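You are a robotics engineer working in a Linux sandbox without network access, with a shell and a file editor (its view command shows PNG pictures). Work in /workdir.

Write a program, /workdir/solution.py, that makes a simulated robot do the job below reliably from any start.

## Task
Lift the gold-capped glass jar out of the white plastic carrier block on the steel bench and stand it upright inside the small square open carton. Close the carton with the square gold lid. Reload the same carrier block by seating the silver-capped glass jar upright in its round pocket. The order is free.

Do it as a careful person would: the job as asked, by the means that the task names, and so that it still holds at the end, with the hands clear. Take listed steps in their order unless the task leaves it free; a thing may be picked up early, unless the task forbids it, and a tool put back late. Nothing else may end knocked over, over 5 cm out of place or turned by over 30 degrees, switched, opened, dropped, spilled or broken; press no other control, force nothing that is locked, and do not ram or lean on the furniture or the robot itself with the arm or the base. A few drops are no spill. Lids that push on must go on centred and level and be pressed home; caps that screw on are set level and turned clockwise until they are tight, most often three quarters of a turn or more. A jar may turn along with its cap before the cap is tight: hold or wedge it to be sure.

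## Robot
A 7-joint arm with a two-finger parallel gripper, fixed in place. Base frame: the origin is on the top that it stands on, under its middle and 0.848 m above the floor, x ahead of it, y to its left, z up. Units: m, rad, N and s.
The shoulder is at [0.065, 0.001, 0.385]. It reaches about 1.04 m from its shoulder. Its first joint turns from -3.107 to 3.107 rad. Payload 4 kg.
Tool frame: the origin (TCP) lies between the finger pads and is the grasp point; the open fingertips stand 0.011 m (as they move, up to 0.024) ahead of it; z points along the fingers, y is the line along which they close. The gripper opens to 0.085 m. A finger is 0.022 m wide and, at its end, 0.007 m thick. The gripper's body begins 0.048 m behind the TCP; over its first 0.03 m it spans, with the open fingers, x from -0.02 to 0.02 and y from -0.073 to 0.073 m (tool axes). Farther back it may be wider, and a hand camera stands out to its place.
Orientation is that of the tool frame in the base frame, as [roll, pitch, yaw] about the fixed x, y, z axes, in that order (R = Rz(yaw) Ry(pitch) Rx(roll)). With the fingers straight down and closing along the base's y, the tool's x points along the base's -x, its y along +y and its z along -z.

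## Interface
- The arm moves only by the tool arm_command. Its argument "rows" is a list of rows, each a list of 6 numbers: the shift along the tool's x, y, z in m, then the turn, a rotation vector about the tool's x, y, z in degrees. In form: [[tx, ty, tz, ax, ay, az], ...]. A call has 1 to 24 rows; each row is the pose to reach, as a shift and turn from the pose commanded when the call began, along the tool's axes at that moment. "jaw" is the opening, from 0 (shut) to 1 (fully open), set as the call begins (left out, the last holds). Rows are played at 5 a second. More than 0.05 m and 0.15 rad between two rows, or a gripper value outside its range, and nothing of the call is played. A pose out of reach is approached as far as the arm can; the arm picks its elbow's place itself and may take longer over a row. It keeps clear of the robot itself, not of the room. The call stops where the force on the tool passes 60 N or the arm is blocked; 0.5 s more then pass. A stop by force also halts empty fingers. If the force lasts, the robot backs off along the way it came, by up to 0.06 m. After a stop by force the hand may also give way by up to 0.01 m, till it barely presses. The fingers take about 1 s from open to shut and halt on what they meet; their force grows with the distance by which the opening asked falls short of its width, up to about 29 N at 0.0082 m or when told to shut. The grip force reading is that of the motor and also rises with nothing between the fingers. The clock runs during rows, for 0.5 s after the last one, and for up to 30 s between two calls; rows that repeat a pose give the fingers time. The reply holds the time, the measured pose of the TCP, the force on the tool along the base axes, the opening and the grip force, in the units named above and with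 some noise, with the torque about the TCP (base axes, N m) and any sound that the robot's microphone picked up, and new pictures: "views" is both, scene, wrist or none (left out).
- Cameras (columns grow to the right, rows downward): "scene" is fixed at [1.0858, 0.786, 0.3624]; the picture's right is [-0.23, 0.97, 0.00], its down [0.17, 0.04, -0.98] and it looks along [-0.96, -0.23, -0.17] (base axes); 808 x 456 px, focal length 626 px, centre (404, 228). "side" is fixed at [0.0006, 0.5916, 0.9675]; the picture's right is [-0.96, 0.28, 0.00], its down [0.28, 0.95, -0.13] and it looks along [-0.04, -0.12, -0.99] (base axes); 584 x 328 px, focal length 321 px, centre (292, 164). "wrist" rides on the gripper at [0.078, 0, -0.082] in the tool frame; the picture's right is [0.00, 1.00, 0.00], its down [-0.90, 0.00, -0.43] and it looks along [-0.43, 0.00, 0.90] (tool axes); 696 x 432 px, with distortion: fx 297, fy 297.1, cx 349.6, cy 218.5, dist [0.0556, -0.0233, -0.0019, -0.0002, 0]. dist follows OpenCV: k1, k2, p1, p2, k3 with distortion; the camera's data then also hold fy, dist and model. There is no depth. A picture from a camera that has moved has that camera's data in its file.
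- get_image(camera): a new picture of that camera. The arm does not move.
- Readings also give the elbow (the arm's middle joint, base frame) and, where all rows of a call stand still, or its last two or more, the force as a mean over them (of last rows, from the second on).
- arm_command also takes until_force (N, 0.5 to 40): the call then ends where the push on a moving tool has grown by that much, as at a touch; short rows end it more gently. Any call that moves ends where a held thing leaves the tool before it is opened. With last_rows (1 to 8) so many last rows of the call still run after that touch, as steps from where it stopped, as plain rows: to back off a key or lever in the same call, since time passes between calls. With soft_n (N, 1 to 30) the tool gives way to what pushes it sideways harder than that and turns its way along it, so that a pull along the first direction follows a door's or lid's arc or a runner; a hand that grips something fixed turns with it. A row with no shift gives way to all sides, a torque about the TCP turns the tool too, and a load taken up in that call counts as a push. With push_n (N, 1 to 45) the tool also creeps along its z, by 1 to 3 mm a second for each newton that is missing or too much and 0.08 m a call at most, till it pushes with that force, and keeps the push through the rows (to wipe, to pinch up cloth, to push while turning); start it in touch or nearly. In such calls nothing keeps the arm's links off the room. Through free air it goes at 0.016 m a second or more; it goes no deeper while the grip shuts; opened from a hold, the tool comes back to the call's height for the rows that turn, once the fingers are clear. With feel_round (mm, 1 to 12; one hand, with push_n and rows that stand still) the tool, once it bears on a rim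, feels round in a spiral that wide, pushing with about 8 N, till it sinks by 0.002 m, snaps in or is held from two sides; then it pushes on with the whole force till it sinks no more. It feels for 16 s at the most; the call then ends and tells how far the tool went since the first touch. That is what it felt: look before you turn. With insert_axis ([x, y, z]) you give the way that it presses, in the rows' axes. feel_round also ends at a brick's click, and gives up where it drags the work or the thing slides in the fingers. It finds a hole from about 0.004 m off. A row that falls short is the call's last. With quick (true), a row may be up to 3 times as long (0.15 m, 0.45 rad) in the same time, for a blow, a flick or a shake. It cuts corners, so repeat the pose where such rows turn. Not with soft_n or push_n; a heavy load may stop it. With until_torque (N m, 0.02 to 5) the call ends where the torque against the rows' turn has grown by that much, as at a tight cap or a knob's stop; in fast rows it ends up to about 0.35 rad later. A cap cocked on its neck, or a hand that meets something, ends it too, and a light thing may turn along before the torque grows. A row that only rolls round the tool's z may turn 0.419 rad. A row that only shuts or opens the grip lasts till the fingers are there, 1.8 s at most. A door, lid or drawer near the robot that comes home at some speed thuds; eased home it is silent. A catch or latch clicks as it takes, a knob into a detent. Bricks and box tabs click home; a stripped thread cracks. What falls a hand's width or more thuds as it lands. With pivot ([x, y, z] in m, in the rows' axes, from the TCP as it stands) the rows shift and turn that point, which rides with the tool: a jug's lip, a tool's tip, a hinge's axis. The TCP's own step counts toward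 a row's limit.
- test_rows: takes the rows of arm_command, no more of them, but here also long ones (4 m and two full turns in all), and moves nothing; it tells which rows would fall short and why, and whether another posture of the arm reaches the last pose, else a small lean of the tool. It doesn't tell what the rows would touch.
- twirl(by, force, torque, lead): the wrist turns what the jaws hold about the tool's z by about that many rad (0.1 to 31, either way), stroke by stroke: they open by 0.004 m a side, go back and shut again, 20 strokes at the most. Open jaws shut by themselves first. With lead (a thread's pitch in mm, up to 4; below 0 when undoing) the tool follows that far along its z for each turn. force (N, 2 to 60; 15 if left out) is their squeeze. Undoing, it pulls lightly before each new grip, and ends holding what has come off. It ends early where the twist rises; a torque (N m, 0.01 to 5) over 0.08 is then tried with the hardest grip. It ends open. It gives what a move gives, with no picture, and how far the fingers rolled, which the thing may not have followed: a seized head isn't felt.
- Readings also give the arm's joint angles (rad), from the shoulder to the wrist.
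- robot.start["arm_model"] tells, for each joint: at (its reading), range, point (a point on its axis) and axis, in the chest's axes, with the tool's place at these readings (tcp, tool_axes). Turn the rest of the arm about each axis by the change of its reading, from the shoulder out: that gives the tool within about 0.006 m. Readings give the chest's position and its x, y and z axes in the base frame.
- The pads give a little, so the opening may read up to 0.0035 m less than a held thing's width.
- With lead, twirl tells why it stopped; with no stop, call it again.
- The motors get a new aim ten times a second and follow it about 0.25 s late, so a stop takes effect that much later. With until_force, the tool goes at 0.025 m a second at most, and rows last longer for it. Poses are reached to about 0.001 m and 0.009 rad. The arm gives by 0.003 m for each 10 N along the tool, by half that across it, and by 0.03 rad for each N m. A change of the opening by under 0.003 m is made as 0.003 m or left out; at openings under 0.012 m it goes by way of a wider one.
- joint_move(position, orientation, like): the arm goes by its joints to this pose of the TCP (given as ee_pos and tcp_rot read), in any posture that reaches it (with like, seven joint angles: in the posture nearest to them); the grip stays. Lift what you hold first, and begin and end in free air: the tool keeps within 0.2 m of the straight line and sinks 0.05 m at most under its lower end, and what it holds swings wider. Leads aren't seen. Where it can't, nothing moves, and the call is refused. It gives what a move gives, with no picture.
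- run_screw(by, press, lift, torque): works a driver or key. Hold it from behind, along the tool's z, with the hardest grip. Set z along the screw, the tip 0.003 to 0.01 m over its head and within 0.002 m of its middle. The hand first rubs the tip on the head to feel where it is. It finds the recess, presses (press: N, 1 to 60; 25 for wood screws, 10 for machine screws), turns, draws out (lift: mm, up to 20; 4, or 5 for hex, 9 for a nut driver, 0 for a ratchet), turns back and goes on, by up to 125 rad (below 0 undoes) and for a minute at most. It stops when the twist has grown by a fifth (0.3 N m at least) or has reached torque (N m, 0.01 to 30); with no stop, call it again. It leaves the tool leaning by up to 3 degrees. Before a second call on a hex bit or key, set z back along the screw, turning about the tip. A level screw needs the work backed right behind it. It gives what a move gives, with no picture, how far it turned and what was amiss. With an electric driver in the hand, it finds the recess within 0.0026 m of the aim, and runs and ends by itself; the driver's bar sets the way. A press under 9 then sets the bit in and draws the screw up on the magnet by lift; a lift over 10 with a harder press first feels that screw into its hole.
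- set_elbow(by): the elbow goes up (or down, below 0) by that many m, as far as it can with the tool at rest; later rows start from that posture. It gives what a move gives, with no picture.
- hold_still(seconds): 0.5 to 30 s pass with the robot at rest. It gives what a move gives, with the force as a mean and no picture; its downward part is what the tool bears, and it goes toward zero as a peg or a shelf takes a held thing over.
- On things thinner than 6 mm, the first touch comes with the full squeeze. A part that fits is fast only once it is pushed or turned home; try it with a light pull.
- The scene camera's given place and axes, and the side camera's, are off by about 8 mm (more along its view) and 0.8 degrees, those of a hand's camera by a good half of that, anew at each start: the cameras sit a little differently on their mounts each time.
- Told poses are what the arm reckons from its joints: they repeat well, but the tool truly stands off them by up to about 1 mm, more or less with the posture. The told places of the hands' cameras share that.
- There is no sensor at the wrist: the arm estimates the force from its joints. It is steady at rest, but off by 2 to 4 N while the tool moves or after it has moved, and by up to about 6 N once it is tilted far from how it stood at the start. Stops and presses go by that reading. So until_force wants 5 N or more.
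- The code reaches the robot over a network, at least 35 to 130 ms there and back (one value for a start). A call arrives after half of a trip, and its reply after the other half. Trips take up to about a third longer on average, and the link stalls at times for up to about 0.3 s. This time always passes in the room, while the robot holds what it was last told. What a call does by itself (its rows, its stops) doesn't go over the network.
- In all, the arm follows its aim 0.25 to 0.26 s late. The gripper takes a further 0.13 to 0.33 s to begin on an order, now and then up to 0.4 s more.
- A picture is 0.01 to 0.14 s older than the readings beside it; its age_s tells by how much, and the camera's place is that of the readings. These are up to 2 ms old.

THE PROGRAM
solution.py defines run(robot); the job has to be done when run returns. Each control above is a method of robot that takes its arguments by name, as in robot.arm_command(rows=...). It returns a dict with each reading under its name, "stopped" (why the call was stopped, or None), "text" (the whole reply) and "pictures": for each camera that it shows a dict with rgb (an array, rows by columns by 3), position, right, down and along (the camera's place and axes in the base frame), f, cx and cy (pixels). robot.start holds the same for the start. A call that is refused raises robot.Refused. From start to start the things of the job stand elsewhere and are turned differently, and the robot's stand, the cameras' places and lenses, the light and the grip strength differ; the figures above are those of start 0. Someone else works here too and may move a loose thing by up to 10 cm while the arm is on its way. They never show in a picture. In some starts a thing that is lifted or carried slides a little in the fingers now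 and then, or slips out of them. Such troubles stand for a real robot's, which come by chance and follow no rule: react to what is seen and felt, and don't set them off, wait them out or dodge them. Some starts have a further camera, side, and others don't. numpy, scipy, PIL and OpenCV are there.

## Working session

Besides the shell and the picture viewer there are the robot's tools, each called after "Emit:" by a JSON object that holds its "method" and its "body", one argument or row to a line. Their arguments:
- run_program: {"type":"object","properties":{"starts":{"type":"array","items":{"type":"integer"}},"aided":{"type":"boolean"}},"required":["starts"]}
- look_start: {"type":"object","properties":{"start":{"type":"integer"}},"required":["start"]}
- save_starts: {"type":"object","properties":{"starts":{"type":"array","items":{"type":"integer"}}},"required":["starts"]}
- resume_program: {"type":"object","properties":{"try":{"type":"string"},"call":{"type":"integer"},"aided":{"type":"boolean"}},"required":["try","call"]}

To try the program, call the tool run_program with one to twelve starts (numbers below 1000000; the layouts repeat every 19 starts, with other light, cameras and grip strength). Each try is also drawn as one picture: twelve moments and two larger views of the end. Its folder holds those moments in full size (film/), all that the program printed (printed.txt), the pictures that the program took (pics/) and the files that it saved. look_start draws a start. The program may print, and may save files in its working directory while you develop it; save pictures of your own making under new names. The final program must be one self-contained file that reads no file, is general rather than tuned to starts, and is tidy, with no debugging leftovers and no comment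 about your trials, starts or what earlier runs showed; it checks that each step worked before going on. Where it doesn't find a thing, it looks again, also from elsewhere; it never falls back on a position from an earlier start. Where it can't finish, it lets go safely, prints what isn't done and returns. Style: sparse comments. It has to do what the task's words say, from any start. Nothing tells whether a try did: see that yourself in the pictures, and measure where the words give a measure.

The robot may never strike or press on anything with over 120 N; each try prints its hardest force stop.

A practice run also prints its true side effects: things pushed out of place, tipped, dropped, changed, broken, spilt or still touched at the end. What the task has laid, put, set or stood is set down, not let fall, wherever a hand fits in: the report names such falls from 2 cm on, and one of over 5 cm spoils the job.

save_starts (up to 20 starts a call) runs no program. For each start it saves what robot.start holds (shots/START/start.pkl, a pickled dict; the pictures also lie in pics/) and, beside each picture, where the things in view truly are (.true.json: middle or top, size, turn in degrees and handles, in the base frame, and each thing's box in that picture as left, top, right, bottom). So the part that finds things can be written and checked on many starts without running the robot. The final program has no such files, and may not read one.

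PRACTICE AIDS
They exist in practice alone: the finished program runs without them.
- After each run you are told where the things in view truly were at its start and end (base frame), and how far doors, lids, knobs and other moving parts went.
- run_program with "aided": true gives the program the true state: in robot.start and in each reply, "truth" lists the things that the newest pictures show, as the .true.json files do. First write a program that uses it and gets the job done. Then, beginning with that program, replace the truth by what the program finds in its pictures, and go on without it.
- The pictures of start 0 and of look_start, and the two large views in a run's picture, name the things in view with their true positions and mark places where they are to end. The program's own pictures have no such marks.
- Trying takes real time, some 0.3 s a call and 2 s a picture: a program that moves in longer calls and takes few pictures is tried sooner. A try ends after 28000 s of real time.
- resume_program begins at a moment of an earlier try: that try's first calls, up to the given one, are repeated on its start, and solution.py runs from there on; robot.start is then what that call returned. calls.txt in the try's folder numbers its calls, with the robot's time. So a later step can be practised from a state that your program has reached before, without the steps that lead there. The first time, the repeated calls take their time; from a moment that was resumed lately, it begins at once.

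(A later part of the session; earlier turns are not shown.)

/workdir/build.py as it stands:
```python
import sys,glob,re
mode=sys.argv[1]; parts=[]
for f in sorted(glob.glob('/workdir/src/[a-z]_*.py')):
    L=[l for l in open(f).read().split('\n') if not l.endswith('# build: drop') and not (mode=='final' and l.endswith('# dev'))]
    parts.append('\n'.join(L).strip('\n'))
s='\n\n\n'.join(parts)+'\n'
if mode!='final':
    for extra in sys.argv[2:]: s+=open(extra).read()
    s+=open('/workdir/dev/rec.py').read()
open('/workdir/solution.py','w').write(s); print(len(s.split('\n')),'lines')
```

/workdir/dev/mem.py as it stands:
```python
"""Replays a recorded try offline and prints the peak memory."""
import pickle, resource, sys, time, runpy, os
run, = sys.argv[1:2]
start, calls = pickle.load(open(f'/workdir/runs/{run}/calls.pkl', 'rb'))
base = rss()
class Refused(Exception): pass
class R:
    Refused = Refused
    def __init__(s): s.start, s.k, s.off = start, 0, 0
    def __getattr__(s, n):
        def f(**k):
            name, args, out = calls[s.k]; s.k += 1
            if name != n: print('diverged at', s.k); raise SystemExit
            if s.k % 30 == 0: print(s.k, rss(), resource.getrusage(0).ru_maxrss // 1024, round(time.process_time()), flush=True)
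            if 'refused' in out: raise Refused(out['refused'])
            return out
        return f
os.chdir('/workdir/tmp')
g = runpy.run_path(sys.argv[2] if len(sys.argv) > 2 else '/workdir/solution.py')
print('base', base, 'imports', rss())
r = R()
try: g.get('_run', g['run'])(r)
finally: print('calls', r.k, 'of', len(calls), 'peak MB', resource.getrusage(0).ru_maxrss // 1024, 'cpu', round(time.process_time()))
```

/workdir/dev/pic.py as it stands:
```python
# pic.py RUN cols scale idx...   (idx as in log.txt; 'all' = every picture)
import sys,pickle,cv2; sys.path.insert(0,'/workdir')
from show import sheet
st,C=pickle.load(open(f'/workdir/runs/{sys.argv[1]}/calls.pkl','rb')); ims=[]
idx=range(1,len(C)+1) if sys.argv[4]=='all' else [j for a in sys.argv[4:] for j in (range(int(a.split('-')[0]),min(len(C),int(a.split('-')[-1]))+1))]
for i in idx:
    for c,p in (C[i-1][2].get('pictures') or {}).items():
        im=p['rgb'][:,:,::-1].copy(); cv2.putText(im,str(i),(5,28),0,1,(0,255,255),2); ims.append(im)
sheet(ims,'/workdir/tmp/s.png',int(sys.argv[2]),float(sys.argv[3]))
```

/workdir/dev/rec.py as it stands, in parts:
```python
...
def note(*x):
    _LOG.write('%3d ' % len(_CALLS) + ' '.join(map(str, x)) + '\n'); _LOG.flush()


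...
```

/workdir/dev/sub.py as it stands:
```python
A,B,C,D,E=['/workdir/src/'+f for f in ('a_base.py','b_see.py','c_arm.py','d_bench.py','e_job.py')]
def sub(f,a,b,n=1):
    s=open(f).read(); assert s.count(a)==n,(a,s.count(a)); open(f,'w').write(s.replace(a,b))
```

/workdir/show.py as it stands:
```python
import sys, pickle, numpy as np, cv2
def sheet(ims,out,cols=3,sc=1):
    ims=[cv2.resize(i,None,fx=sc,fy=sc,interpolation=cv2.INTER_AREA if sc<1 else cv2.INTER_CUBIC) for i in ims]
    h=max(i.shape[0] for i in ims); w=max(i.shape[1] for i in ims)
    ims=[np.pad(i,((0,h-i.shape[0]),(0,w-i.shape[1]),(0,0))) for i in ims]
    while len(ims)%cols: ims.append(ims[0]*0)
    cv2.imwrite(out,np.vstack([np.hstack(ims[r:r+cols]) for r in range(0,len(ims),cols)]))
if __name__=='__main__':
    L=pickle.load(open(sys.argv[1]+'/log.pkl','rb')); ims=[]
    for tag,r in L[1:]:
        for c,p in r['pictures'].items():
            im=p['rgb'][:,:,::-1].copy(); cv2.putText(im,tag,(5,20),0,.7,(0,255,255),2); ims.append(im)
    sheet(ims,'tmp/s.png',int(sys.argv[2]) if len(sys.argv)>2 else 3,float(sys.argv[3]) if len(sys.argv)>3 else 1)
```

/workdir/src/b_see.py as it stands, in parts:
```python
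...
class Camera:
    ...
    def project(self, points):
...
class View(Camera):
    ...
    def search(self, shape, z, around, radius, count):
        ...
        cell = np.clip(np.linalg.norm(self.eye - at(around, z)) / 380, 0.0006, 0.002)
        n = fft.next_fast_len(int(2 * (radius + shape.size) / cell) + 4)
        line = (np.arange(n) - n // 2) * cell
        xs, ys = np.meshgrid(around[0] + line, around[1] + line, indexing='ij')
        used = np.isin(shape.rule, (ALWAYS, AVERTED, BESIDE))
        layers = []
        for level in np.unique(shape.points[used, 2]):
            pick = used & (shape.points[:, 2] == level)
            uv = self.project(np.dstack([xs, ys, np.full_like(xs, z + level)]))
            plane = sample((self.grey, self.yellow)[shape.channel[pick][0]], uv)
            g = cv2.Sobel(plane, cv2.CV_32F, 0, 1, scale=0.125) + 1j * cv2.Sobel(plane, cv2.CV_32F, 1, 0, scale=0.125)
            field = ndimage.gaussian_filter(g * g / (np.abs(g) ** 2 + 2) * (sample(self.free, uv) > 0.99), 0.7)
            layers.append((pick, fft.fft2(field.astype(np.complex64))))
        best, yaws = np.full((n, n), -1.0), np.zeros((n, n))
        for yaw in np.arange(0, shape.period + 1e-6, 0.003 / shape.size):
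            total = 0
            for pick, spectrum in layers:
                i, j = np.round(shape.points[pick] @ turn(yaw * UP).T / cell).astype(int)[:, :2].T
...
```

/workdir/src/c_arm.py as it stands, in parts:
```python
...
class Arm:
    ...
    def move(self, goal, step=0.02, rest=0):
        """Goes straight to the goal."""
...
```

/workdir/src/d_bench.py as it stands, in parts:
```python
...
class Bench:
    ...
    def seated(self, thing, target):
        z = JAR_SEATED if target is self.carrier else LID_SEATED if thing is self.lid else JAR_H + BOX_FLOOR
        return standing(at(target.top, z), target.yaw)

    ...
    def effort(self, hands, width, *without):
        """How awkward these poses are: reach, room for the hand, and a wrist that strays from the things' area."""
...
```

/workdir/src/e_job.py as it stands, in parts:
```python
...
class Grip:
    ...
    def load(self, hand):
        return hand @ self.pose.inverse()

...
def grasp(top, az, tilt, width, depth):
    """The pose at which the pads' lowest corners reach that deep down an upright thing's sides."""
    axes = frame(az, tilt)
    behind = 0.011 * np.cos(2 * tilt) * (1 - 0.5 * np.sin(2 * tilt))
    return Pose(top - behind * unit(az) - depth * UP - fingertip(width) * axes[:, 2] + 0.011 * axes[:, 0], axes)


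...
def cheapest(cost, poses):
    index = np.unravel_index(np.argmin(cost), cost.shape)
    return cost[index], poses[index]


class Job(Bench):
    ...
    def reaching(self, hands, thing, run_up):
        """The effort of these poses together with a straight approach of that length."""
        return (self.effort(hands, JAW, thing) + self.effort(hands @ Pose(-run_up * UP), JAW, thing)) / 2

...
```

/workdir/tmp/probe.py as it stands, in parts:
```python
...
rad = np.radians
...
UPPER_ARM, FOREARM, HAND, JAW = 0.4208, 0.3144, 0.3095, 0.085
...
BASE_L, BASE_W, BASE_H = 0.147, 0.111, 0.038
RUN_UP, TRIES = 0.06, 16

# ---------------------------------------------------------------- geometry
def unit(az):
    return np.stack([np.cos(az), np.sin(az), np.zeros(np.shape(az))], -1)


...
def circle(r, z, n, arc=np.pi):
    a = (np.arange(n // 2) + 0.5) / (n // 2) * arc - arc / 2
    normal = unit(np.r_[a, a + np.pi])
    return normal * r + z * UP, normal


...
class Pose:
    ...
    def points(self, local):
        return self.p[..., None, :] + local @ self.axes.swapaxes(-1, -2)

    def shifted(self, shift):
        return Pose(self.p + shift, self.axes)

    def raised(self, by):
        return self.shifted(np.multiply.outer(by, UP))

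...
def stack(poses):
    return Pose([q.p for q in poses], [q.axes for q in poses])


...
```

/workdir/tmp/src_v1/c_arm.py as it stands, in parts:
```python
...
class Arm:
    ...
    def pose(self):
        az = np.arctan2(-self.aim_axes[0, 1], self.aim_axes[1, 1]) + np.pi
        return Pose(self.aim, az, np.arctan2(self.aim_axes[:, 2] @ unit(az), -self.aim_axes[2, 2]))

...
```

Emit:
{"method": "run_program", "body": {
  "starts": [407,240,209],
  "aided": true
}}

```text
start 407: the program ran to its end; ended at 594 s after 417 calls; force stops 0; side effects: none; picture: runs/044_start407/film.png
truly, at the start (base frame, m): gold-capped cream jar middle [0.025, 0.55, 0.083], turned -90.0 degrees; gift box top [0.04, 0.872, 0.003], turned 63.0 degrees; carton lid middle [0.19, 0.883, 0.008], turned 22.0 degrees; jar carton middle [0.04, 0.872, 0.027], turned 63.0 degrees; silver-capped cream jar middle [0.21, 0.59, 0.021], turned -90.0 degrees; puck top [0.025, 0.55, 0.062], turned -90.0 degrees; jar cap middle [0.025, 0.55, 0.1], turned -90.0 degrees; check scale tare button middle [0.179, 0.34, 0.019], slid to -0.0 (shut 0.0, open 0.002); jar cap middle [0.21, 0.59, 0.038], turned -90.0 degrees; jar puck middle [0.025, 0.55, 0.044], turned -90.0 degrees; outfeed start button middle [0.205, 0.23, 0.068], slid to -0.0 (shut 0.0, open 0.003); check scale middle [0.265, 0.395, 0.009], turned -90.0 degrees; press ram middle [0.46, 0.41, 0.185], slid to -0.0 (shut 0.0, open 0.056); capper button middle [0.29, 0.235, 0.068], slid to -0.0 (shut 0.0, open 0.003); outfeed stop button middle [0.205, 0.17, 0.068], slid to -0.0 (shut 0.0, open 0.003); counter reset button middle [0.29, 0.175, 0.068], slid to -0.0 (shut 0.0, open 0.003)
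truly, at the end (base frame, m): gift box top [0.035, 0.877, 0.003], turned 63.0 degrees; carton lid middle [0.19, 0.883, 0.008], turned 22.0 degrees; jar carton middle [0.035, 0.877, 0.027], turned 63.0 degrees; silver-capped cream jar middle [0.027, 0.55, 0.083], turned -82.0 degrees; puck top [0.028, 0.55, 0.062], turned -90.0 degrees; jar cap middle [0.027, 0.55, 0.1], turned -82.0 degrees; jar puck middle [0.028, 0.55, 0.044], turned -90.0 degrees; check scale tare button middle [0.179, 0.34, 0.019], slid to -0.0 (shut 0.0, open 0.002); check scale middle [0.265, 0.395, 0.009], turned -90.0 degrees; outfeed start button middle [0.205, 0.23, 0.068], slid to -0.0 (shut 0.0, open 0.003); packing drawer middle [0.052, 0.57, -0.11], slid to 0.0 (shut 0.0, open 0.34); outfeed stop button middle [0.205, 0.17, 0.068], slid to -0.0 (shut 0.0, open 0.003); capper button middle [0.29, 0.235, 0.068], slid to -0.0 (shut 0.0, open 0.003); inner plug middle [0.364, 0.593, 0.007], turned -90.0 degrees; counter reset button middle [0.29, 0.175, 0.068], slid to -0.0 (shut 0.0, open 0.003); inner plug middle [0.364, 0.657, 0.007], turned -90.0 degrees
truly, parts that move: check scale tare button slides from 0 (shut) to 2 (open) mm: -0 at the start, -0 to -0 on the way, -0 at the end; outfeed start button slides from 0 (shut) to 3 (open) mm: -0 at the start, -0 to -0 on the way, -0 at the end; press ram slides from 0 (shut) to 56 (open) mm: -0 at the start, -0 to -0 on the way, -0 at the end; capper button slides from 0 (shut) to 3 (open) mm: -0 at the start, -0 to -0 on the way, -0 at the end; outfeed stop button slides from 0 (shut) to 3 (open) mm: -0 at the start, -0 to -0 on the way, -0 at the end; counter reset button slides from 0 (shut) to 3 (open) mm: -0 at the start, -0 to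 -0 on the way, -0 at the end; packing drawer slides from 0 (shut) to 340 (open) mm: 0 at the start, 0 to 0 on the way, 0 at the end; seals drawer slides from 0 (shut) to 340 (open) mm: 0 at the start, 0 to 0 on the way, 0 at the end

start 240: the program ran to its end; ended at 799 s after 517 calls; force stops 0; side effects: none; picture: runs/044_start240/film.png
truly, at the start (base frame, m): gold-capped cream jar middle [0.025, 0.55, 0.083], turned -90.0 degrees; gift box top [0.089, 0.817, 0.003], turned -70.0 degrees; carton lid middle [0.233, 0.762, 0.008], turned 136.0 degrees; jar carton middle [0.089, 0.817, 0.027], turned -70.0 degrees; silver-capped cream jar middle [0.21, 0.59, 0.021], turned -90.0 degrees; puck top [0.025, 0.55, 0.062], turned -90.0 degrees; jar cap middle [0.025, 0.55, 0.1], turned -90.0 degrees; jar puck middle [0.025, 0.55, 0.044], turned -90.0 degrees; check scale tare button middle [0.179, 0.34, 0.019], slid to -0.0 (shut 0.0, open 0.002); jar cap middle [0.21, 0.59, 0.038], turned -90.0 degrees; outfeed start button middle [0.205, 0.23, 0.068], slid to -0.0 (shut 0.0, open 0.003); check scale middle [0.265, 0.395, 0.009], turned -90.0 degrees; outfeed stop button middle [0.205, 0.17, 0.068], slid to -0.0 (shut 0.0, open 0.003); capper button middle [0.29, 0.235, 0.068], slid to -0.0 (shut 0.0, open 0.003); packing drawer middle [0.052, 0.57, -0.11], slid to 0.0 (shut 0.0, open 0.34); press ram middle [0.46, 0.41, 0.185], slid to -0.0 (shut 0.0, open 0.056)
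truly, at the end (base frame, m): gift box top [0.089, 0.819, 0.003], turned -70.0 degrees; carton lid middle [0.233, 0.762, 0.008], turned 136.0 degrees; jar carton middle [0.089, 0.819, 0.027], turned -70.0 degrees; puck top [0.022, 0.557, 0.062], turned -91.0 degrees; jar cap middle [0.022, 0.557, 0.1], turned -90.0 degrees; jar puck middle [0.022, 0.557, 0.044], turned -91.0 degrees; check scale tare button middle [0.179, 0.34, 0.019], slid to -0.0 (shut 0.0, open 0.002); check scale middle [0.265, 0.395, 0.009], turned -90.0 degrees; packing drawer middle [0.052, 0.57, -0.11], slid to 0.0 (shut 0.0, open 0.34); outfeed start button middle [0.205, 0.23, 0.068], slid to -0.0 (shut 0.0, open 0.003); jar cap middle [0.088, 0.82, 0.042], turned -90.0 degrees; outfeed stop button middle [0.205, 0.17, 0.068], slid to -0.0 (shut 0.0, open 0.003); capper button middle [0.29, 0.235, 0.068], slid to -0.0 (shut 0.0, open 0.003); inner plug middle [0.364, 0.593, 0.007], turned -90.0 degrees; counter reset button middle [0.29, 0.175, 0.068], slid to -0.0 (shut 0.0, open 0.003); inner plug middle [0.364, 0.657, 0.007], turned -90.0 degrees
truly, parts that move: check scale tare button slides from 0 (shut) to 2 (open) mm: -0 at the start, -0 to -0 on the way, -0 at the end; outfeed start button slides from 0 (shut) to 3 (open) mm: -0 at the start, -0 to -0 on the way, -0 at the end; outfeed stop button slides from 0 (shut) to 3 (open) mm: -0 at the start, -0 to -0 on the way, -0 at the end; capper button slides from 0 (shut) to 3 (open) mm: -0 at the start, -0 to -0 on the way, -0 at the end; packing drawer slides from 0 (shut) to 340 (open) mm: 0 at the start, 0 to 0 on the way, 0 at the end; press ram slides from 0 (shut) to 56 (open) mm: -0 at the start, -0 to -0 on the way,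 -0 at the end; press lever turns from 0 (shut) to 90 (open) degrees: -0 at the start, -0 to -0 on the way, -0 at the end; counter reset button slides from 0 (shut) to 3 (open) mm: -0 at the start, -0 to -0 on the way, -0 at the end

start 209: the program ran to its end; ended at 793 s after 542 calls; force stops 0; side effects: none; picture: runs/044_start209/film.png
truly, at the start (base frame, m): gold-capped cream jar middle [0.025, 0.5, 0.083], turned -90.0 degrees; gift box top [0.016, 0.744, 0.003], turned -5.0 degrees; carton lid middle [0.164, 0.729, 0.008], turned -97.0 degrees; jar carton middle [0.016, 0.744, 0.027], turned -5.0 degrees; silver-capped cream jar middle [0.21, 0.54, 0.021], turned -90.0 degrees; puck top [0.025, 0.5, 0.062], turned -90.0 degrees; jar cap middle [0.025, 0.5, 0.1], turned -90.0 degrees; jar puck middle [0.025, 0.5, 0.044], turned -90.0 degrees
truly, at the end (base frame, m): gift box top [0.018, 0.745, 0.003], turned -4.0 degrees; carton lid middle [0.164, 0.729, 0.008], turned -97.0 degrees; jar carton middle [0.018, 0.745, 0.027], turned -4.0 degrees; puck top [0.024, 0.502, 0.062], turned -90.0 degrees; jar cap middle [0.024, 0.502, 0.1], turned -63.0 degrees; jar puck middle [0.024, 0.502, 0.044], turned -90.0 degrees; check scale tare button middle [0.179, 0.29, 0.019], slid to -0.0 (shut 0.0, open 0.002); check scale middle [0.265, 0.345, 0.009], turned -90.0 degrees; outfeed start button middle [0.205, 0.18, 0.068], slid to -0.0 (shut 0.0, open 0.003); packing drawer middle [0.052, 0.52, -0.11], slid to 0.0 (shut 0.0, open 0.34); jar cap middle [0.018, 0.746, 0.042], turned -76.0 degrees; outfeed stop button middle [0.205, 0.12, 0.068], slid to -0.0 (shut 0.0, open 0.003); capper button middle [0.29, 0.185, 0.068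], slid to -0.0 (shut 0.0, open 0.003); inner plug middle [0.364, 0.543, 0.007], turned -90.0 degrees; counter reset button middle [0.29, 0.125, 0.068], slid to -0.0 (shut 0.0, open 0.003); inner plug middle [0.364, 0.607, 0.007], turned -90.0 degrees
truly, parts that move: press lever turns from 0 (shut) to 90 (open) degrees: -0 at the start, -0 to -0 on the way, -0 at the end; press ram slides from 0 (shut) to 56 (open) mm: -0 at the start, -0 to -0 on the way, -0 at the end; packing drawer slides from 0 (shut) to 340 (open) mm: 0 at the start, 0 to 0 on the way, 0 at the end; check scale tare button slides from 0 (shut) to 2 (open) mm: -0 at the start, -0 to -0 on the way, -0 at the end; outfeed start button slides from 0 (shut) to 3 (open) mm: -0 at the start, -0 to -0 on the way, -0 at the end; capper button slides from 0 (shut) to 3 (open) mm: -0 at the start, -0 to -0 on the way, -0 at the end; outfeed stop button slides from 0 (shut) to 3 (open) mm: -0 at the start, -0 to -0 on the way, -0 at the end; counter reset button slides from 0 (shut) to 3 (open) mm: -0 at the start, -0 to -0 on the way, -0 at the end
```

```bash
cd /workdir && for d in runs/044*; do echo $d; tail -2 $d/printed.txt; awk '/plan silver/{s=1} s' $d/log.txt | grep -E "^ *[0-9]+ (CYCLE|SETBACK|Trace|in )" | cut -c1-75 | awk '/ in 0 /{last=$0; n=0; next} / in /{if(last)print last; last=""; print; next} /CYCLE (1|10) |SETBACK|Trace/{print}'; grep -c " in 0 " $d/log.txt; grep CYCLE $d/log.txt | tail -1; done
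```

```text
runs/044_start209
245 CYCLE 1 [0.0238 0.5027] 0.0 [-17.7117   4.4041  -2.3547  -0.3696   4.08
432 SETBACK it slipped out of the fingers
542 CYCLE 10 [0.0231 0.5043] 0.0 [-18.0319   4.367   -2.745   -0.2384   4.0
10
542 CYCLE 10 [0.0231 0.5043] 0.0 [-18.0319   4.367   -2.745   -0.2384   4.006   -5.421 ]
runs/044_start240
115 in 0 [0.0003 0.0018 0.0098] 8.4
121 in 0.001 [-0.0002  0.002  -0.    ] 0.3
129 CYCLE 1 [0.023  0.5527] -0.0 [ 1.1559 -2.6443  2.4554 -0.2834 -1.623  -
183 in 0 [-0.      0.0016  0.0109] 0.2
187 in 0.001 [ 0.0004 -0.0003  0.0002] 0.7
208 SETBACK it slipped out of the fingers
517 CYCLE 10 [0.0218 0.5564] 179.0 [ 0.7249 -2.7702  2.5929 -0.1745 -1.7881
11
517 CYCLE 10 [0.0218 0.5564] 179.0 [ 0.7249 -2.7702  2.5929 -0.1745 -1.7881 -4.6712]
runs/044_start407
123 in 0 [0.0003 0.0012 0.0031] 11.8
127 in 0.001 [-0.0006  0.0024  0.0012] 1.1
135 CYCLE 1 [0.0246 0.5464] -0.0 [-4.1414  5.4881 -1.343   6.8499 -1.5366 -
417 CYCLE 10 [0.0267 0.5494] -0.0 [-4.3033  5.5686 -0.3465  6.8039 -1.3734 
11
417 CYCLE 10 [0.0267 0.5494] -0.0 [-4.3033  5.5686 -0.3465  6.8039 -1.3734 -2.5135]
```

```bash
cd /workdir && awk '$1<250' runs/044_start209/log.txt | grep -E "SETBACK|examine|right|rest|confirm|plan" | cut -c1-110; python3 build.py final; awk 'length>120{print FILENAME": "FNR": "length}' solution.py; python3 -m pyflakes solution.py 2>&1 | head; python3 - <<'EOF'
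import re,ast,collections
s=open('/workdir/solution.py').read()
t=ast.parse(s); names=set()
for n in ast.walk(t):
    if isinstance(n,(ast.FunctionDef,ast.ClassDef)): names.add(n.name)
    if isinstance(n,ast.Name) and isinstance(n.ctx,ast.Store): names.add(n.id)
    if isinstance(n,ast.Attribute) and isinstance(n.ctx,ast.Store): names.add(n.attr)
print([n for n in names if len(re.findall(r'\b'+n+r'\b',s))<2 and not n.startswith('_')])
EOF
awk 'length>120{print FILENAME":"FNR": "$0}' src/[a-e]_*.py | grep -v "# dev"
```

```text
 58 plan gold-capped jar 0.05 0.05 [-0.0004  0.1736 -0.9848]
 71 SETBACK it slipped out of the fingers
122 plan gold-capped jar 0.05 0.05 [-0.0008  0.1736 -0.9848]
133 SETBACK it slipped out of the fingers
184 plan gold-capped jar 0.05 0.05 [-0.0004  0.1736 -0.9848]
213 confirm gold-capped jar True 0.0034
214 plan silver-capped jar 0.0 0.0 [ 0.  0. -1.]
245 confirm silver-capped jar True -0.0006
1591 lines
solution.py: 1008: 123
solution.py: 1103: 122
solution.py: 1394: 123
solution.py: 1487: 121
python3.13: No module named pyflakes
[]
src/d_bench.py:229:         points = thing.pose.points(np.vstack([thing.shape.points[::3], circle(0.75 * thing.shape.size + 0.012, 0, 12)[0]]))
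src/d_bench.py:326:             self.gold.pose, self.gold.home, self.gold.found = self.seated(self.gold, self.carrier), self.carrier.top, True
src/e_job.py:222:         efforts = [(extra + self.reaching(hands, thing, RUN_UP), self.effort(hands, JAW, thing)) for extra, hands in holds]
src/e_job.py:320:         ways = [stack([grasp(carton.top, az, tilt, JAW, 0.014) for az in headings]) for tilt in rad(np.arange(0, 61, 5))]
```

```bash
cd /workdir/dev && python3 - <<'EOF'
from sub import *
sub(D, "        points = thing.pose.points(np.vstack([thing.shape.points[::3], circle(0.75 * thing.shape.size + 0.012, 0, 12)[0]]))\n",
"        surround = circle(0.75 * thing.shape.size + 0.012, 0, 12)[0]\n        points = thing.pose.points(np.vstack([thing.shape.points[::3], surround]))\n")
sub(D, "            self.gold.pose, self.gold.home, self.gold.found = self.seated(self.gold, self.carrier), self.carrier.top, True\n",
"            self.gold.pose = self.seated(self.gold, self.carrier)\n            self.gold.home, self.gold.found = self.carrier.top, True\n")
sub(E, "        efforts = [(extra + self.reaching(hands, thing, RUN_UP), self.effort(hands, JAW, thing)) for extra, hands in holds]\n",
"        efforts = [(extra + self.reaching(hands, thing, RUN_UP), self.effort(hands, JAW, thing))\n                   for extra, hands in holds]\n")
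sub(E, "        ways = [stack([grasp(carton.top, az, tilt, JAW, 0.014) for az in headings]) for tilt in rad(np.arange(0, 61, 5))]\n        cost, hands = cheapest(self.effort(stack(ways), JAW, carton, self.gold).max(1), stack(ways))\n",
"        ways = stack([stack([grasp(carton.top, az, tilt, JAW, 0.014) for az in headings]) for tilt in TILTS])\n        cost, hands = cheapest(self.effort(ways, JAW, carton, self.gold).max(1), ways)\n")
sub(E, "for tilt in rad(np.arange(0, 61, 5))", "for tilt in TILTS", 2)
sub(A, "RUN_UP, TRIES = 0.06, 16\n", "TILTS, RUN_UP, TRIES = rad(np.arange(0, 61, 5)), 0.06, 16\n")
sub(B, "            uv = self.project(np.dstack([xs, ys, np.full_like(xs, z + level)]))\n",
"            grid = np.dstack([xs, ys, np.full_like(xs, z + level)])\n            uv = np.concatenate([np.float32(self.project(rows)) for rows in np.array_split(grid, 8)])\n")
EOF
cat > x_askew.py <<'EOF'

_ins = Job.insert
def _askew(self, target, depth):
    n = getattr(self, 'bad', 0)
    if self.held.thing is not self.lid or n >= 2: return _ins(self, target, depth)
    self.bad = n + 1
    k = int(abs(self.arm.mount[0]) * 1e6) % 4
    off = (0.008, 0.02)[n] * unit(target.yaw + k * np.pi / 2 + 0.5 * n)
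    note('DROP', off)
    self.arm.move(self.arm.pose.shifted(off).raised(-0.008), 0.01)
    return True
Job.insert = _askew
EOF
cd ..; python3 build.py dev; python3 dev/mem.py 044_start407 2>&1 | grep -E "^(30|60|calls)"; python3 build.py dev dev/x_askew.py
```

```text
1657 lines
30 226 316 15
60 246 316 17
calls 136 of 417 peak MB 316 cpu 21
1669 lines
```

Emit:
{"method": "run_program", "body": {
  "starts": [401,405,408],
  "aided": true
}}

```text
start 401: the program ran to its end; ended at 781 s after 477 calls; force stops 0; side effects: none; picture: runs/045_start401/film.png
truly, at the start (base frame, m): gold-capped cream jar middle [0.025, 0.5, 0.083], turned -90.0 degrees; gift box top [0.044, 0.722, 0.003], turned -170.0 degrees; carton lid middle [0.185, 0.755, 0.008], turned 39.0 degrees; jar carton middle [0.044, 0.722, 0.027], turned -170.0 degrees; silver-capped cream jar middle [0.21, 0.54, 0.021], turned -90.0 degrees; puck top [0.025, 0.5, 0.062], turned -90.0 degrees; jar cap middle [0.025, 0.5, 0.1], turned -90.0 degrees; jar puck middle [0.025, 0.5, 0.044], turned -90.0 degrees; jar cap middle [0.21, 0.54, 0.038], turned -90.0 degrees; check scale tare button middle [0.179, 0.29, 0.019], slid to -0.0 (shut 0.0, open 0.002); check scale middle [0.265, 0.345, 0.009], turned -90.0 degrees; outfeed start button middle [0.205, 0.18, 0.068], slid to -0.0 (shut 0.0, open 0.003); inner plug middle [0.364, 0.543, 0.007], turned -90.0 degrees
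truly, at the end (base frame, m): gift box top [0.045, 0.721, 0.003], turned -170.0 degrees; carton lid middle [0.045, 0.719, 0.05], turned 11.0 degrees; jar carton middle [0.045, 0.721, 0.027], turned -170.0 degrees; silver-capped cream jar middle [0.025, 0.5, 0.083], turned -70.0 degrees; puck top [0.025, 0.5, 0.062], turned -90.0 degrees; jar cap middle [0.044, 0.721, 0.042], turned -90.0 degrees; jar cap middle [0.025, 0.5, 0.1], turned -70.0 degrees; jar puck middle [0.025, 0.5, 0.044], turned -90.0 degrees; inner plug middle [0.364, 0.736, 0.007], turned -90.0 degrees; inner plug middle [0.364, 0.672, 0.007], turned -90.0 degrees; inner plug middle [0.364, 0.607, 0.007], turned -90.0 degrees; inner plug middle [0.364, 0.543, 0.007], turned -90.0 degrees; closure tray middle [0.4, 0.64, 0.006], turned -90.0 degrees
truly, parts that move: check scale tare button slides from 0 (shut) to 2 (open) mm: -0 at the start, -0 to -0 on the way, -0 at the end; outfeed start button slides from 0 (shut) to 3 (open) mm: -0 at the start, -0 to -0 on the way, -0 at the end; press lever turns from 0 (shut) to 90 (open) degrees: -0 at the start, -0 to -0 on the way, -0 at the end; press ram slides from 0 (shut) to 56 (open) mm: -0 at the start, -0 to -0 on the way, -0 at the end; capper button slides from 0 (shut) to 3 (open) mm: -0 at the start, -0 to -0 on the way, -0 at the end; outfeed stop button slides from 0 (shut) to 3 (open) mm: -0 at the start, -0 to -0 on the way, -0 at the end; counter reset button slides from 0 (shut) to 3 (open) mm: -0 at the start, -0 to -0 on the way, -0 at the end

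start 405: the program ran to its end; ended at 1210 s after 748 calls; force stops 0; side effects: none; picture: runs/045_start405/film.png
truly, at the start (base frame, m): gold-capped cream jar middle [0.025, 0.5, 0.083], turned -90.0 degrees; gift box top [0.07, 0.79, 0.003], turned -176.0 degrees; carton lid middle [0.23, 0.881, 0.008], turned -133.0 degrees; jar carton middle [0.07, 0.79, 0.027], turned -176.0 degrees; silver-capped cream jar middle [0.21, 0.54, 0.021], turned -90.0 degrees; puck top [0.025, 0.5, 0.062], turned -90.0 degrees; press lever middle [0.455, 0.322, 0.302], turned to -0.0 degrees (shut 0.0, open 90.0); press ram middle [0.46, 0.36, 0.185], slid to -0.0 (shut 0.0, open 0.056); capper button middle [0.29, 0.185, 0.068], slid to -0.0 (shut 0.0, open 0.003); counter reset button middle [0.29, 0.125, 0.068], slid to -0.0 (shut 0.0, open 0.003); outfeed start button middle [0.205, 0.18, 0.068], slid to -0.0 (shut 0.0, open 0.003); check scale middle [0.265, 0.345, 0.009], turned -90.0 degrees; outfeed stop button middle [0.205, 0.12, 0.068], slid to -0.0 (shut 0.0, open 0.003); outfeed speed dial middle [0.315, 0.055, 0.072], turned to 60.0 degrees (shut 0.0, open 120.0); check scale tare button middle [0.179, 0.29, 0.019], slid to -0.0 (shut 0.0, open 0.002); gripper lift switch middle [0.205, 0.045, 0.072], turned to 0.0 degrees (shut 0.0, open 90.0)
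truly, at the end (base frame, m): gift box top [0.157, 0.81, 0.003], turned -174.0 degrees; carton lid middle [0.156, 0.809, 0.05], turned -174.0 degrees; jar carton middle [0.157, 0.81, 0.027], turned -174.0 degrees; silver-capped cream jar middle [0.025, 0.5, 0.083], turned -70.0 degrees; puck top [0.025, 0.5, 0.062], turned -90.0 degrees; jar cap middle [0.156, 0.81, 0.042], turned -94.0 degrees; inner plug middle [0.364, 0.736, 0.007], turned -90.0 degrees; inner plug middle [0.364, 0.672, 0.007], turned -90.0 degrees; packing tray middle [0.412, 0.882, 0.015], turned 3.0 degrees; jar cap middle [0.025, 0.5, 0.1], turned -70.0 degrees; jar cap middle [0.435, 0.736, 0.015], turned -90.0 degrees; inner plug middle [0.364, 0.607, 0.007], turned -90.0 degrees; closure tray middle [0.4, 0.64, 0.006], turned -90.0 degrees; jar cap middle [0.435, 0.672, 0.015], turned -90.0 degrees; jar puck middle [0.025, 0.5, 0.044], turned -90.0 degrees; inner plug middle [0.364, 0.543, 0.007], turned -90.0 degrees
truly, parts that move: press lever turns from 0 (shut) to 90 (open) degrees: -0 at the start, -0 to -0 on the way, -0 at the end; press ram slides from 0 (shut) to 56 (open) mm: -0 at the start, -0 to -0 on the way, -0 at the end; capper button slides from 0 (shut) to 3 (open) mm: -0 at the start, -0 to -0 on the way, -0 at the end; counter reset button slides from 0 (shut) to 3 (open) mm: -0 at the start, -0 to -0 on the way, -0 at the end; outfeed start button slides from 0 (shut) to 3 (open) mm: -0 at the start, -0 to -0 on the way, -0 at the end; outfeed stop button slides from 0 (shut) to 3 (open) mm: -0 at the start, -0 to -0 on the way, -0 at the end; outfeed speed dial turns from 0 (shut) to 120 (open) degrees: 60 at the start, 60 to 60 on the way, 60 at the end; check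 scale tare button slides from 0 (shut) to 2 (open) mm: -0 at the start, -0 to -0 on the way, -0 at the end

start 408: the program ran to its end; ended at 776 s after 495 calls; force stops 0; side effects: none; picture: runs/045_start408/film.png
truly, at the start (base frame, m): gold-capped cream jar middle [0.025, 0.5, 0.083], turned -90.0 degrees; gift box top [0.059, 0.755, 0.003], turned -139.0 degrees; carton lid middle [0.198, 0.747, 0.008], turned 145.0 degrees; jar carton middle [0.059, 0.755, 0.027], turned -139.0 degrees; silver-capped cream jar middle [0.21, 0.54, 0.021], turned -90.0 degrees; puck top [0.025, 0.5, 0.062], turned -90.0 degrees; jar cap middle [0.025, 0.5, 0.1], turned -90.0 degrees; jar puck middle [0.025, 0.5, 0.044], turned -90.0 degrees; jar cap middle [0.21, 0.54, 0.038], turned -90.0 degrees; check scale tare button middle [0.179, 0.29, 0.019], slid to -0.0 (shut 0.0, open 0.002); packing drawer middle [0.052, 0.52, -0.11], slid to 0.0 (shut 0.0, open 0.34)
truly, at the end (base frame, m): gift box top [0.06, 0.754, 0.003], turned -139.0 degrees; carton lid middle [0.059, 0.754, 0.05], turned -50.0 degrees; jar carton middle [0.06, 0.754, 0.027], turned -139.0 degrees; silver-capped cream jar middle [0.027, 0.499, 0.083], turned -70.0 degrees; puck top [0.027, 0.499, 0.062], turned -90.0 degrees; jar cap middle [0.059, 0.754, 0.042], turned -89.0 degrees; jar cap middle [0.027, 0.499, 0.1], turned -70.0 degrees; jar puck middle [0.027, 0.499, 0.044], turned -90.0 degrees; inner plug middle [0.364, 0.736, 0.007], turned -90.0 degrees; inner plug middle [0.364, 0.672, 0.007], turned -90.0 degrees; inner plug middle [0.364, 0.607, 0.007], turned -90.0 degrees; closure tray middle [0.4, 0.64, 0.006], turned -90.0 degrees; packing tray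 middle [0.4, 0.885, 0.015], turned 0.0 degrees; inner plug middle [0.364, 0.543, 0.007], turned -90.0 degrees; jar cap middle [0.435, 0.736, 0.015], turned -90.0 degrees; jar cap middle [0.435, 0.672, 0.015], turned -90.0 degrees
truly, parts that move: check scale tare button slides from 0 (shut) to 2 (open) mm: -0 at the start, -0 to -0 on the way, -0 at the end; packing drawer slides from 0 (shut) to 340 (open) mm: 0 at the start, 0 to 0 on the way, 0 at the end; press lever turns from 0 (shut) to 90 (open) degrees: -0 at the start, -0 to -0 on the way, -0 at the end; press ram slides from 0 (shut) to 56 (open) mm: -0 at the start, -0 to -0 on the way, -0 at the end; outfeed start button slides from 0 (shut) to 3 (open) mm: -0 at the start, -0 to -0 on the way, -0 at the end; capper button slides from 0 (shut) to 3 (open) mm: -0 at the start, -0 to -0 on the way, -0 at the end; outfeed stop button slides from 0 (shut) to 3 (open) mm: -0 at the start, -0 to -0 on the way, -0 at the end; counter reset button slides from 0 (shut) to 3 (open) mm: -0 at the start, -0 to -0 on the way, -0 at the end
```

```bash
cd /workdir && for d in runs/045*; do echo $d; tail -2 $d/printed.txt; awk '/plan lid/{s=1} s' $d/log.txt | grep -E "DROP|SETBACK|examine|right|rest|there|drag|confirm|plan|pressed|Trace" | cut -c1-125; done
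```

```text
runs/045_start401
125 plan lid 0.38 0.12 [ 0.2678  0.2127 -0.9397]
135 plan lid 0.37 0.12 [ 0.2668  0.214  -0.9397]
138 plan lid 0.95 0.14 [-0.2719  0.3235 -0.9063]
168 DROP [-0.0014  0.0079  0.    ]
180 pressed 0.0647 [-2.0, 0.5, 2.0]
184 confirm lid False 0.0069
184 SETBACK the lid is not home
227 examine lid [0.0309 0.7751 0.03  ] 0.91 True [0.0427 0.7306 0.063 ] 11.0
228 right lid 1.55 [0.0436 0.7256 0.0655] [-0.0649  0.3201 -0.9452] [ 0.9845  0.1754 -0.0082] [-0.0055  0.      0.0015] 0.077
230   there 0.81
237 rest 0.3 [0.1827 0.7236 0.016 ] 0.0
288 examine lid [0.1827 0.7236 0.016 ] 0.91 False [0.1827 0.7242 0.0163] 0.0
289 plan lid 0.06 0.06 [ 0.0447  0.1678 -0.9848]
310 DROP [-0.0125  0.0156  0.    ]
325 pressed 0.0683 [-1.1, -0.4, 2.1]
331 confirm lid False 0.0012
331 SETBACK the lid is not home
373 examine lid [-0.0056  0.7649  0.03  ] 0.87 True [0.0268 0.7383 0.0663] 19.0
374 right lid 1.33 [0.0273 0.7333 0.0691] [ 0.1432  0.3033 -0.9421] [0.9562 0.2032 0.2108] [-0.0055  0.      0.0015] 0.077000
378   there 0.77
385 rest 0.32 [0.1827 0.7236 0.016 ] 0.0
436 examine lid [0.1827 0.7236 0.016 ] 0.91 False [0.1828 0.7243 0.0169] 1.0
437 plan lid 0.06 0.06 [ 0.0459  0.1675 -0.9848]
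472 pressed 0.0569 [-3.4, -1.4, 5.8]
476 confirm lid True -0.0001
runs/045_start405
131 plan lid inf inf [ 0.  0. -1.]
131 drag [ 0.0365 -0.0476  0.    ]
142 pressed 0.0169 [0.9, -1.7, -3.2]
190 examine lid [0.2675 0.8327 0.016 ] 0.9 True [0.2478 0.8556 0.0161] 0.0
191 plan lid inf inf [ 0.  0. -1.]
191 drag [ 0.0078 -0.0595  0.    ]
201 pressed 0.0167 [-0.9, -1.9, -2.0]
248 examine lid [0.2557 0.7961 0.016 ] 0.89 True [0.253  0.8185 0.0163] 2.0
249 plan lid inf inf [ 0.  0. -1.]
249 drag [ 0.0078 -0.0595  0.    ]
257 pressed 0.0166 [-2.1, -0.3, -2.1]
301 examine lid [0.2608 0.7591 0.016 ] 0.91 False [0.26   0.7839 0.0165] 2.0
302 plan lid inf inf [ 0.  0. -1.]
302 drag [-0.023  -0.0554  0.    ]
308 pressed 0.0161 [-1.1, -2.8, 0.2]
351 examine lid [0.237  0.7284 0.016 ] 0.91 False [0.2535 0.7688 0.0163] 2.0
352 plan lid inf inf [ 0.  0. -1.]
352 drag [-0.023  -0.0554  0.    ]
358 pressed 0.0159 [-1.7, -1.4, -0.6]
400 examine lid [0.2306 0.7133 0.016 ] 0.91 False [0.2488 0.7559 0.0167] 2.0
401 plan lid 2.68 0.21 [-0.4345  0.3744 -0.8192]
429 DROP [-0.0008  0.008   0.    ]
442 pressed 0.063 [-1.7, -4.4, 6.1]
446 confirm lid False 0.0064
446 SETBACK the lid is not home
490 examine lid [0.1633 0.7812 0.03  ] 0.9 True [0.1553 0.8205 0.0622] 12.0
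491 right lid 1.67 [0.1561 0.8129 0.0637] [-0.0715  0.5357 -0.8414] [ 0.9943  0.1048 -0.0177] [-0.0078  0.     -0.0002] 0.077
495   there 0.75
502 rest 0.37 [0.215  0.6963 0.016 ] 0.0
560 examine lid [0.215  0.6963 0.016 ] 0.91 False [0.2152 0.6971 0.0145] 1.0
561 plan lid 0.13 0.16 [ 0.1154  0.4066 -0.9063]
582 DROP [-0.0114  0.0164  0.    ]
592 SETBACK the lid is not where it was
636 examine lid [0.1601 0.789  0.03  ] 0.87 True [0.1396 0.831  0.0649] 20.0
637 right lid 1.65 [0.1402 0.8234 0.0667] [ 0.1157  0.5097 -0.8526] [0.9697 0.1282 0.2082] [-0.0078  0.     -0.0002] 0.077000
641   there 0.67
648 rest 0.39 [0.215  0.6963 0.016 ] 0.0
705 examine lid [0.215  0.6963 0.016 ] 0.9 False [0.2157 0.6972 0.0151] 1.0
706 plan lid 0.13 0.16 [ 0.1112  0.4077 -0.9063]
743 pressed 0.0577 [-0.7, -2.0, 3.8]
747 confirm lid True -0.0
runs/045_start408
123 plan lid 0.17 0.33 [ 0.1474  0.2127 -0.9659]
152 DROP [0.0061 0.0052 0.    ]
170 pressed 0.0642 [-0.4, -0.1, 1.8]
174 confirm lid False 0.0062
174 SETBACK the lid is not home
216 examine lid [0.0872 0.8018 0.03  ] 0.91 True [0.0678 0.7599 0.0628] 11.0
217 right lid 1.91 [0.0639 0.7566 0.0653] [ 0.2586  0.2114 -0.9426] [ 0.656  -0.7547  0.0107] [-0.0055  0.      0.0015] 0.077
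223   there 0.82
230 rest 0.3 [0.1548 0.6588 0.016 ] 0.0
283 examine lid [0.1548 0.6588 0.016 ] 0.91 False [0.1549 0.6608 0.0156] 1.0
284 plan lid 0.09 0.33 [ 0.0673  0.2499 -0.9659]
307 DROP [0.007  0.0187 0.    ]
319 SETBACK the lid is not where it was
364 examine lid [0.1036 0.797  0.03  ] 0.86 True [0.0664 0.7773 0.067 ] 20.0
365 right lid 1.84 [0.0714 0.7715 0.0686] [-0.4785  0.2751 -0.8339] [ 0.7646  0.5976 -0.2416] [-0.0078  0.     -0.0002] 0.077
371   there 0.73
378 rest 0.38 [0.1898 0.7288 0.016 ] 0.0
433 examine lid [0.1898 0.7288 0.016 ] 0.91 False [0.1905 0.73   0.016 ] 1.0
434 plan lid 0.24 0.49 [ 0.1787  0.6842 -0.7071]
490 pressed 0.0574 [-0.1, 0.0, 2.9]
494 confirm lid True 0.0003
```

```bash
cd /workdir && python3 - <<'EOF'
import pickle, numpy as np
st,C=pickle.load(open('runs/045_start405/calls.pkl','rb')); last={}
for k,(n,a,o) in enumerate(C,1):
    for t in o.get('truth') or []:
        if t['name'] in ('packing tray','jar carton','carton lid'):
            v=(tuple(t['centre'][:2]),t['yaw'])
            if t['name'] not in last or np.abs(np.subtract(v[0],last[t['name']][0][0])).max()>0.004:
                if k<430: print(k,'(prev seen',last.get(t['name'],(0,0))[1],')',t['name'],v,t['size'] if t['name'] not in last else '')
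            last[t['name']]=(v,k)
EOF
awk '$1>=131 && $1<=146' runs/045_start405/log.txt | grep -vE "travel" | cut -c1-130;  python3 dev/pic.py 045_start405 3 0.6 120-131 150-165
```

```text
1 (prev seen 0 ) carton lid ((0.23, 0.881), -133.0) [0.077, 0.077, 0.016]
1 (prev seen 0 ) jar carton ((0.07, 0.79), -176.0) [0.068, 0.068, 0.054]
28 (prev seen 0 ) packing tray ((0.4, 0.885), 0.0) [0.205, 0.14, 0.03]
40 (prev seen 39 ) jar carton ((0.157, 0.812), -174.0) 
143 (prev seen 142 ) carton lid ((0.26, 0.845), -132.0) 
143 (prev seen 142 ) packing tray ((0.412, 0.882), 3.0) 
144 (prev seen 143 ) carton lid ((0.247, 0.856), -132.0) 
202 (prev seen 201 ) carton lid ((0.252, 0.82), -131.0) 
258 (prev seen 257 ) carton lid ((0.26, 0.785), -131.0) 
309 (prev seen 308 ) carton lid ((0.253, 0.768), -131.0) 
359 (prev seen 358 ) carton lid ((0.248, 0.756), -131.0) 
422 (prev seen 421 ) carton lid ((0.238, 0.764), -144.0) 
423 (prev seen 422 ) carton lid ((0.22, 0.757), -156.0) 
424 (prev seen 423 ) carton lid ((0.196, 0.74), -166.0) 
425 (prev seen 424 ) carton lid ((0.166, 0.713), -174.0) 
428 (prev seen 427 ) carton lid ((0.155, 0.812), -174.0) 
131   jaw 0.085 0.0852 0.0
131 plan lid inf inf [ 0.  0. -1.]
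131 drag [ 0.0365 -0.0476  0.    ]
132   jaw 0 0.0 33.1
137   follow 5 [0.2537 0.8622 0.0921] [ 1.06  1.45 -0.33  0.73 -0.92  0.47  1.63] 0.08 212.0
138   play [0.2533 0.8624 0.0523] [-0.5987  0.4027 -0.4203] [1.0, -1.5, -2.9] 0.0 32.6 
140   STOP stopped in row 7: the force on the tool changed by as much as was asked; the commanded pose now lies on the ro [0.2538 
140   play [0.2533 0.8624 0.0249] [ 0.5013  0.8027 13.0088] [0.0, -1.4, -2.5] 0.0 33.0 
142   STOP stopped in row 4: the force on the tool changed by as much as was asked; the commanded pose now lies on the ro [0.2525 
142   play [0.2533 0.8624 0.0249] [-0.7987  0.6027 13.3088] [0.9, -1.7, -3.2] 0.0 33.2 
142 pressed 0.0169 [0.9, -1.7, -3.2]
143   play [0.289  0.8154 0.0352] [ 2.1743 -0.3988  1.8   ] [0.7, -0.8, 0.5] 0.0 33.0 
144   play [0.2912 0.815  0.077 ] [-1.  -0.5 -1.8] [0.1, 0.2, -3.4] 0.0 32.7 
145   play [0.2912 0.815  0.47  ] [-0.4  0.  -0.5] [0.2, -0.7, -4.1] 0.0 33.1 
```

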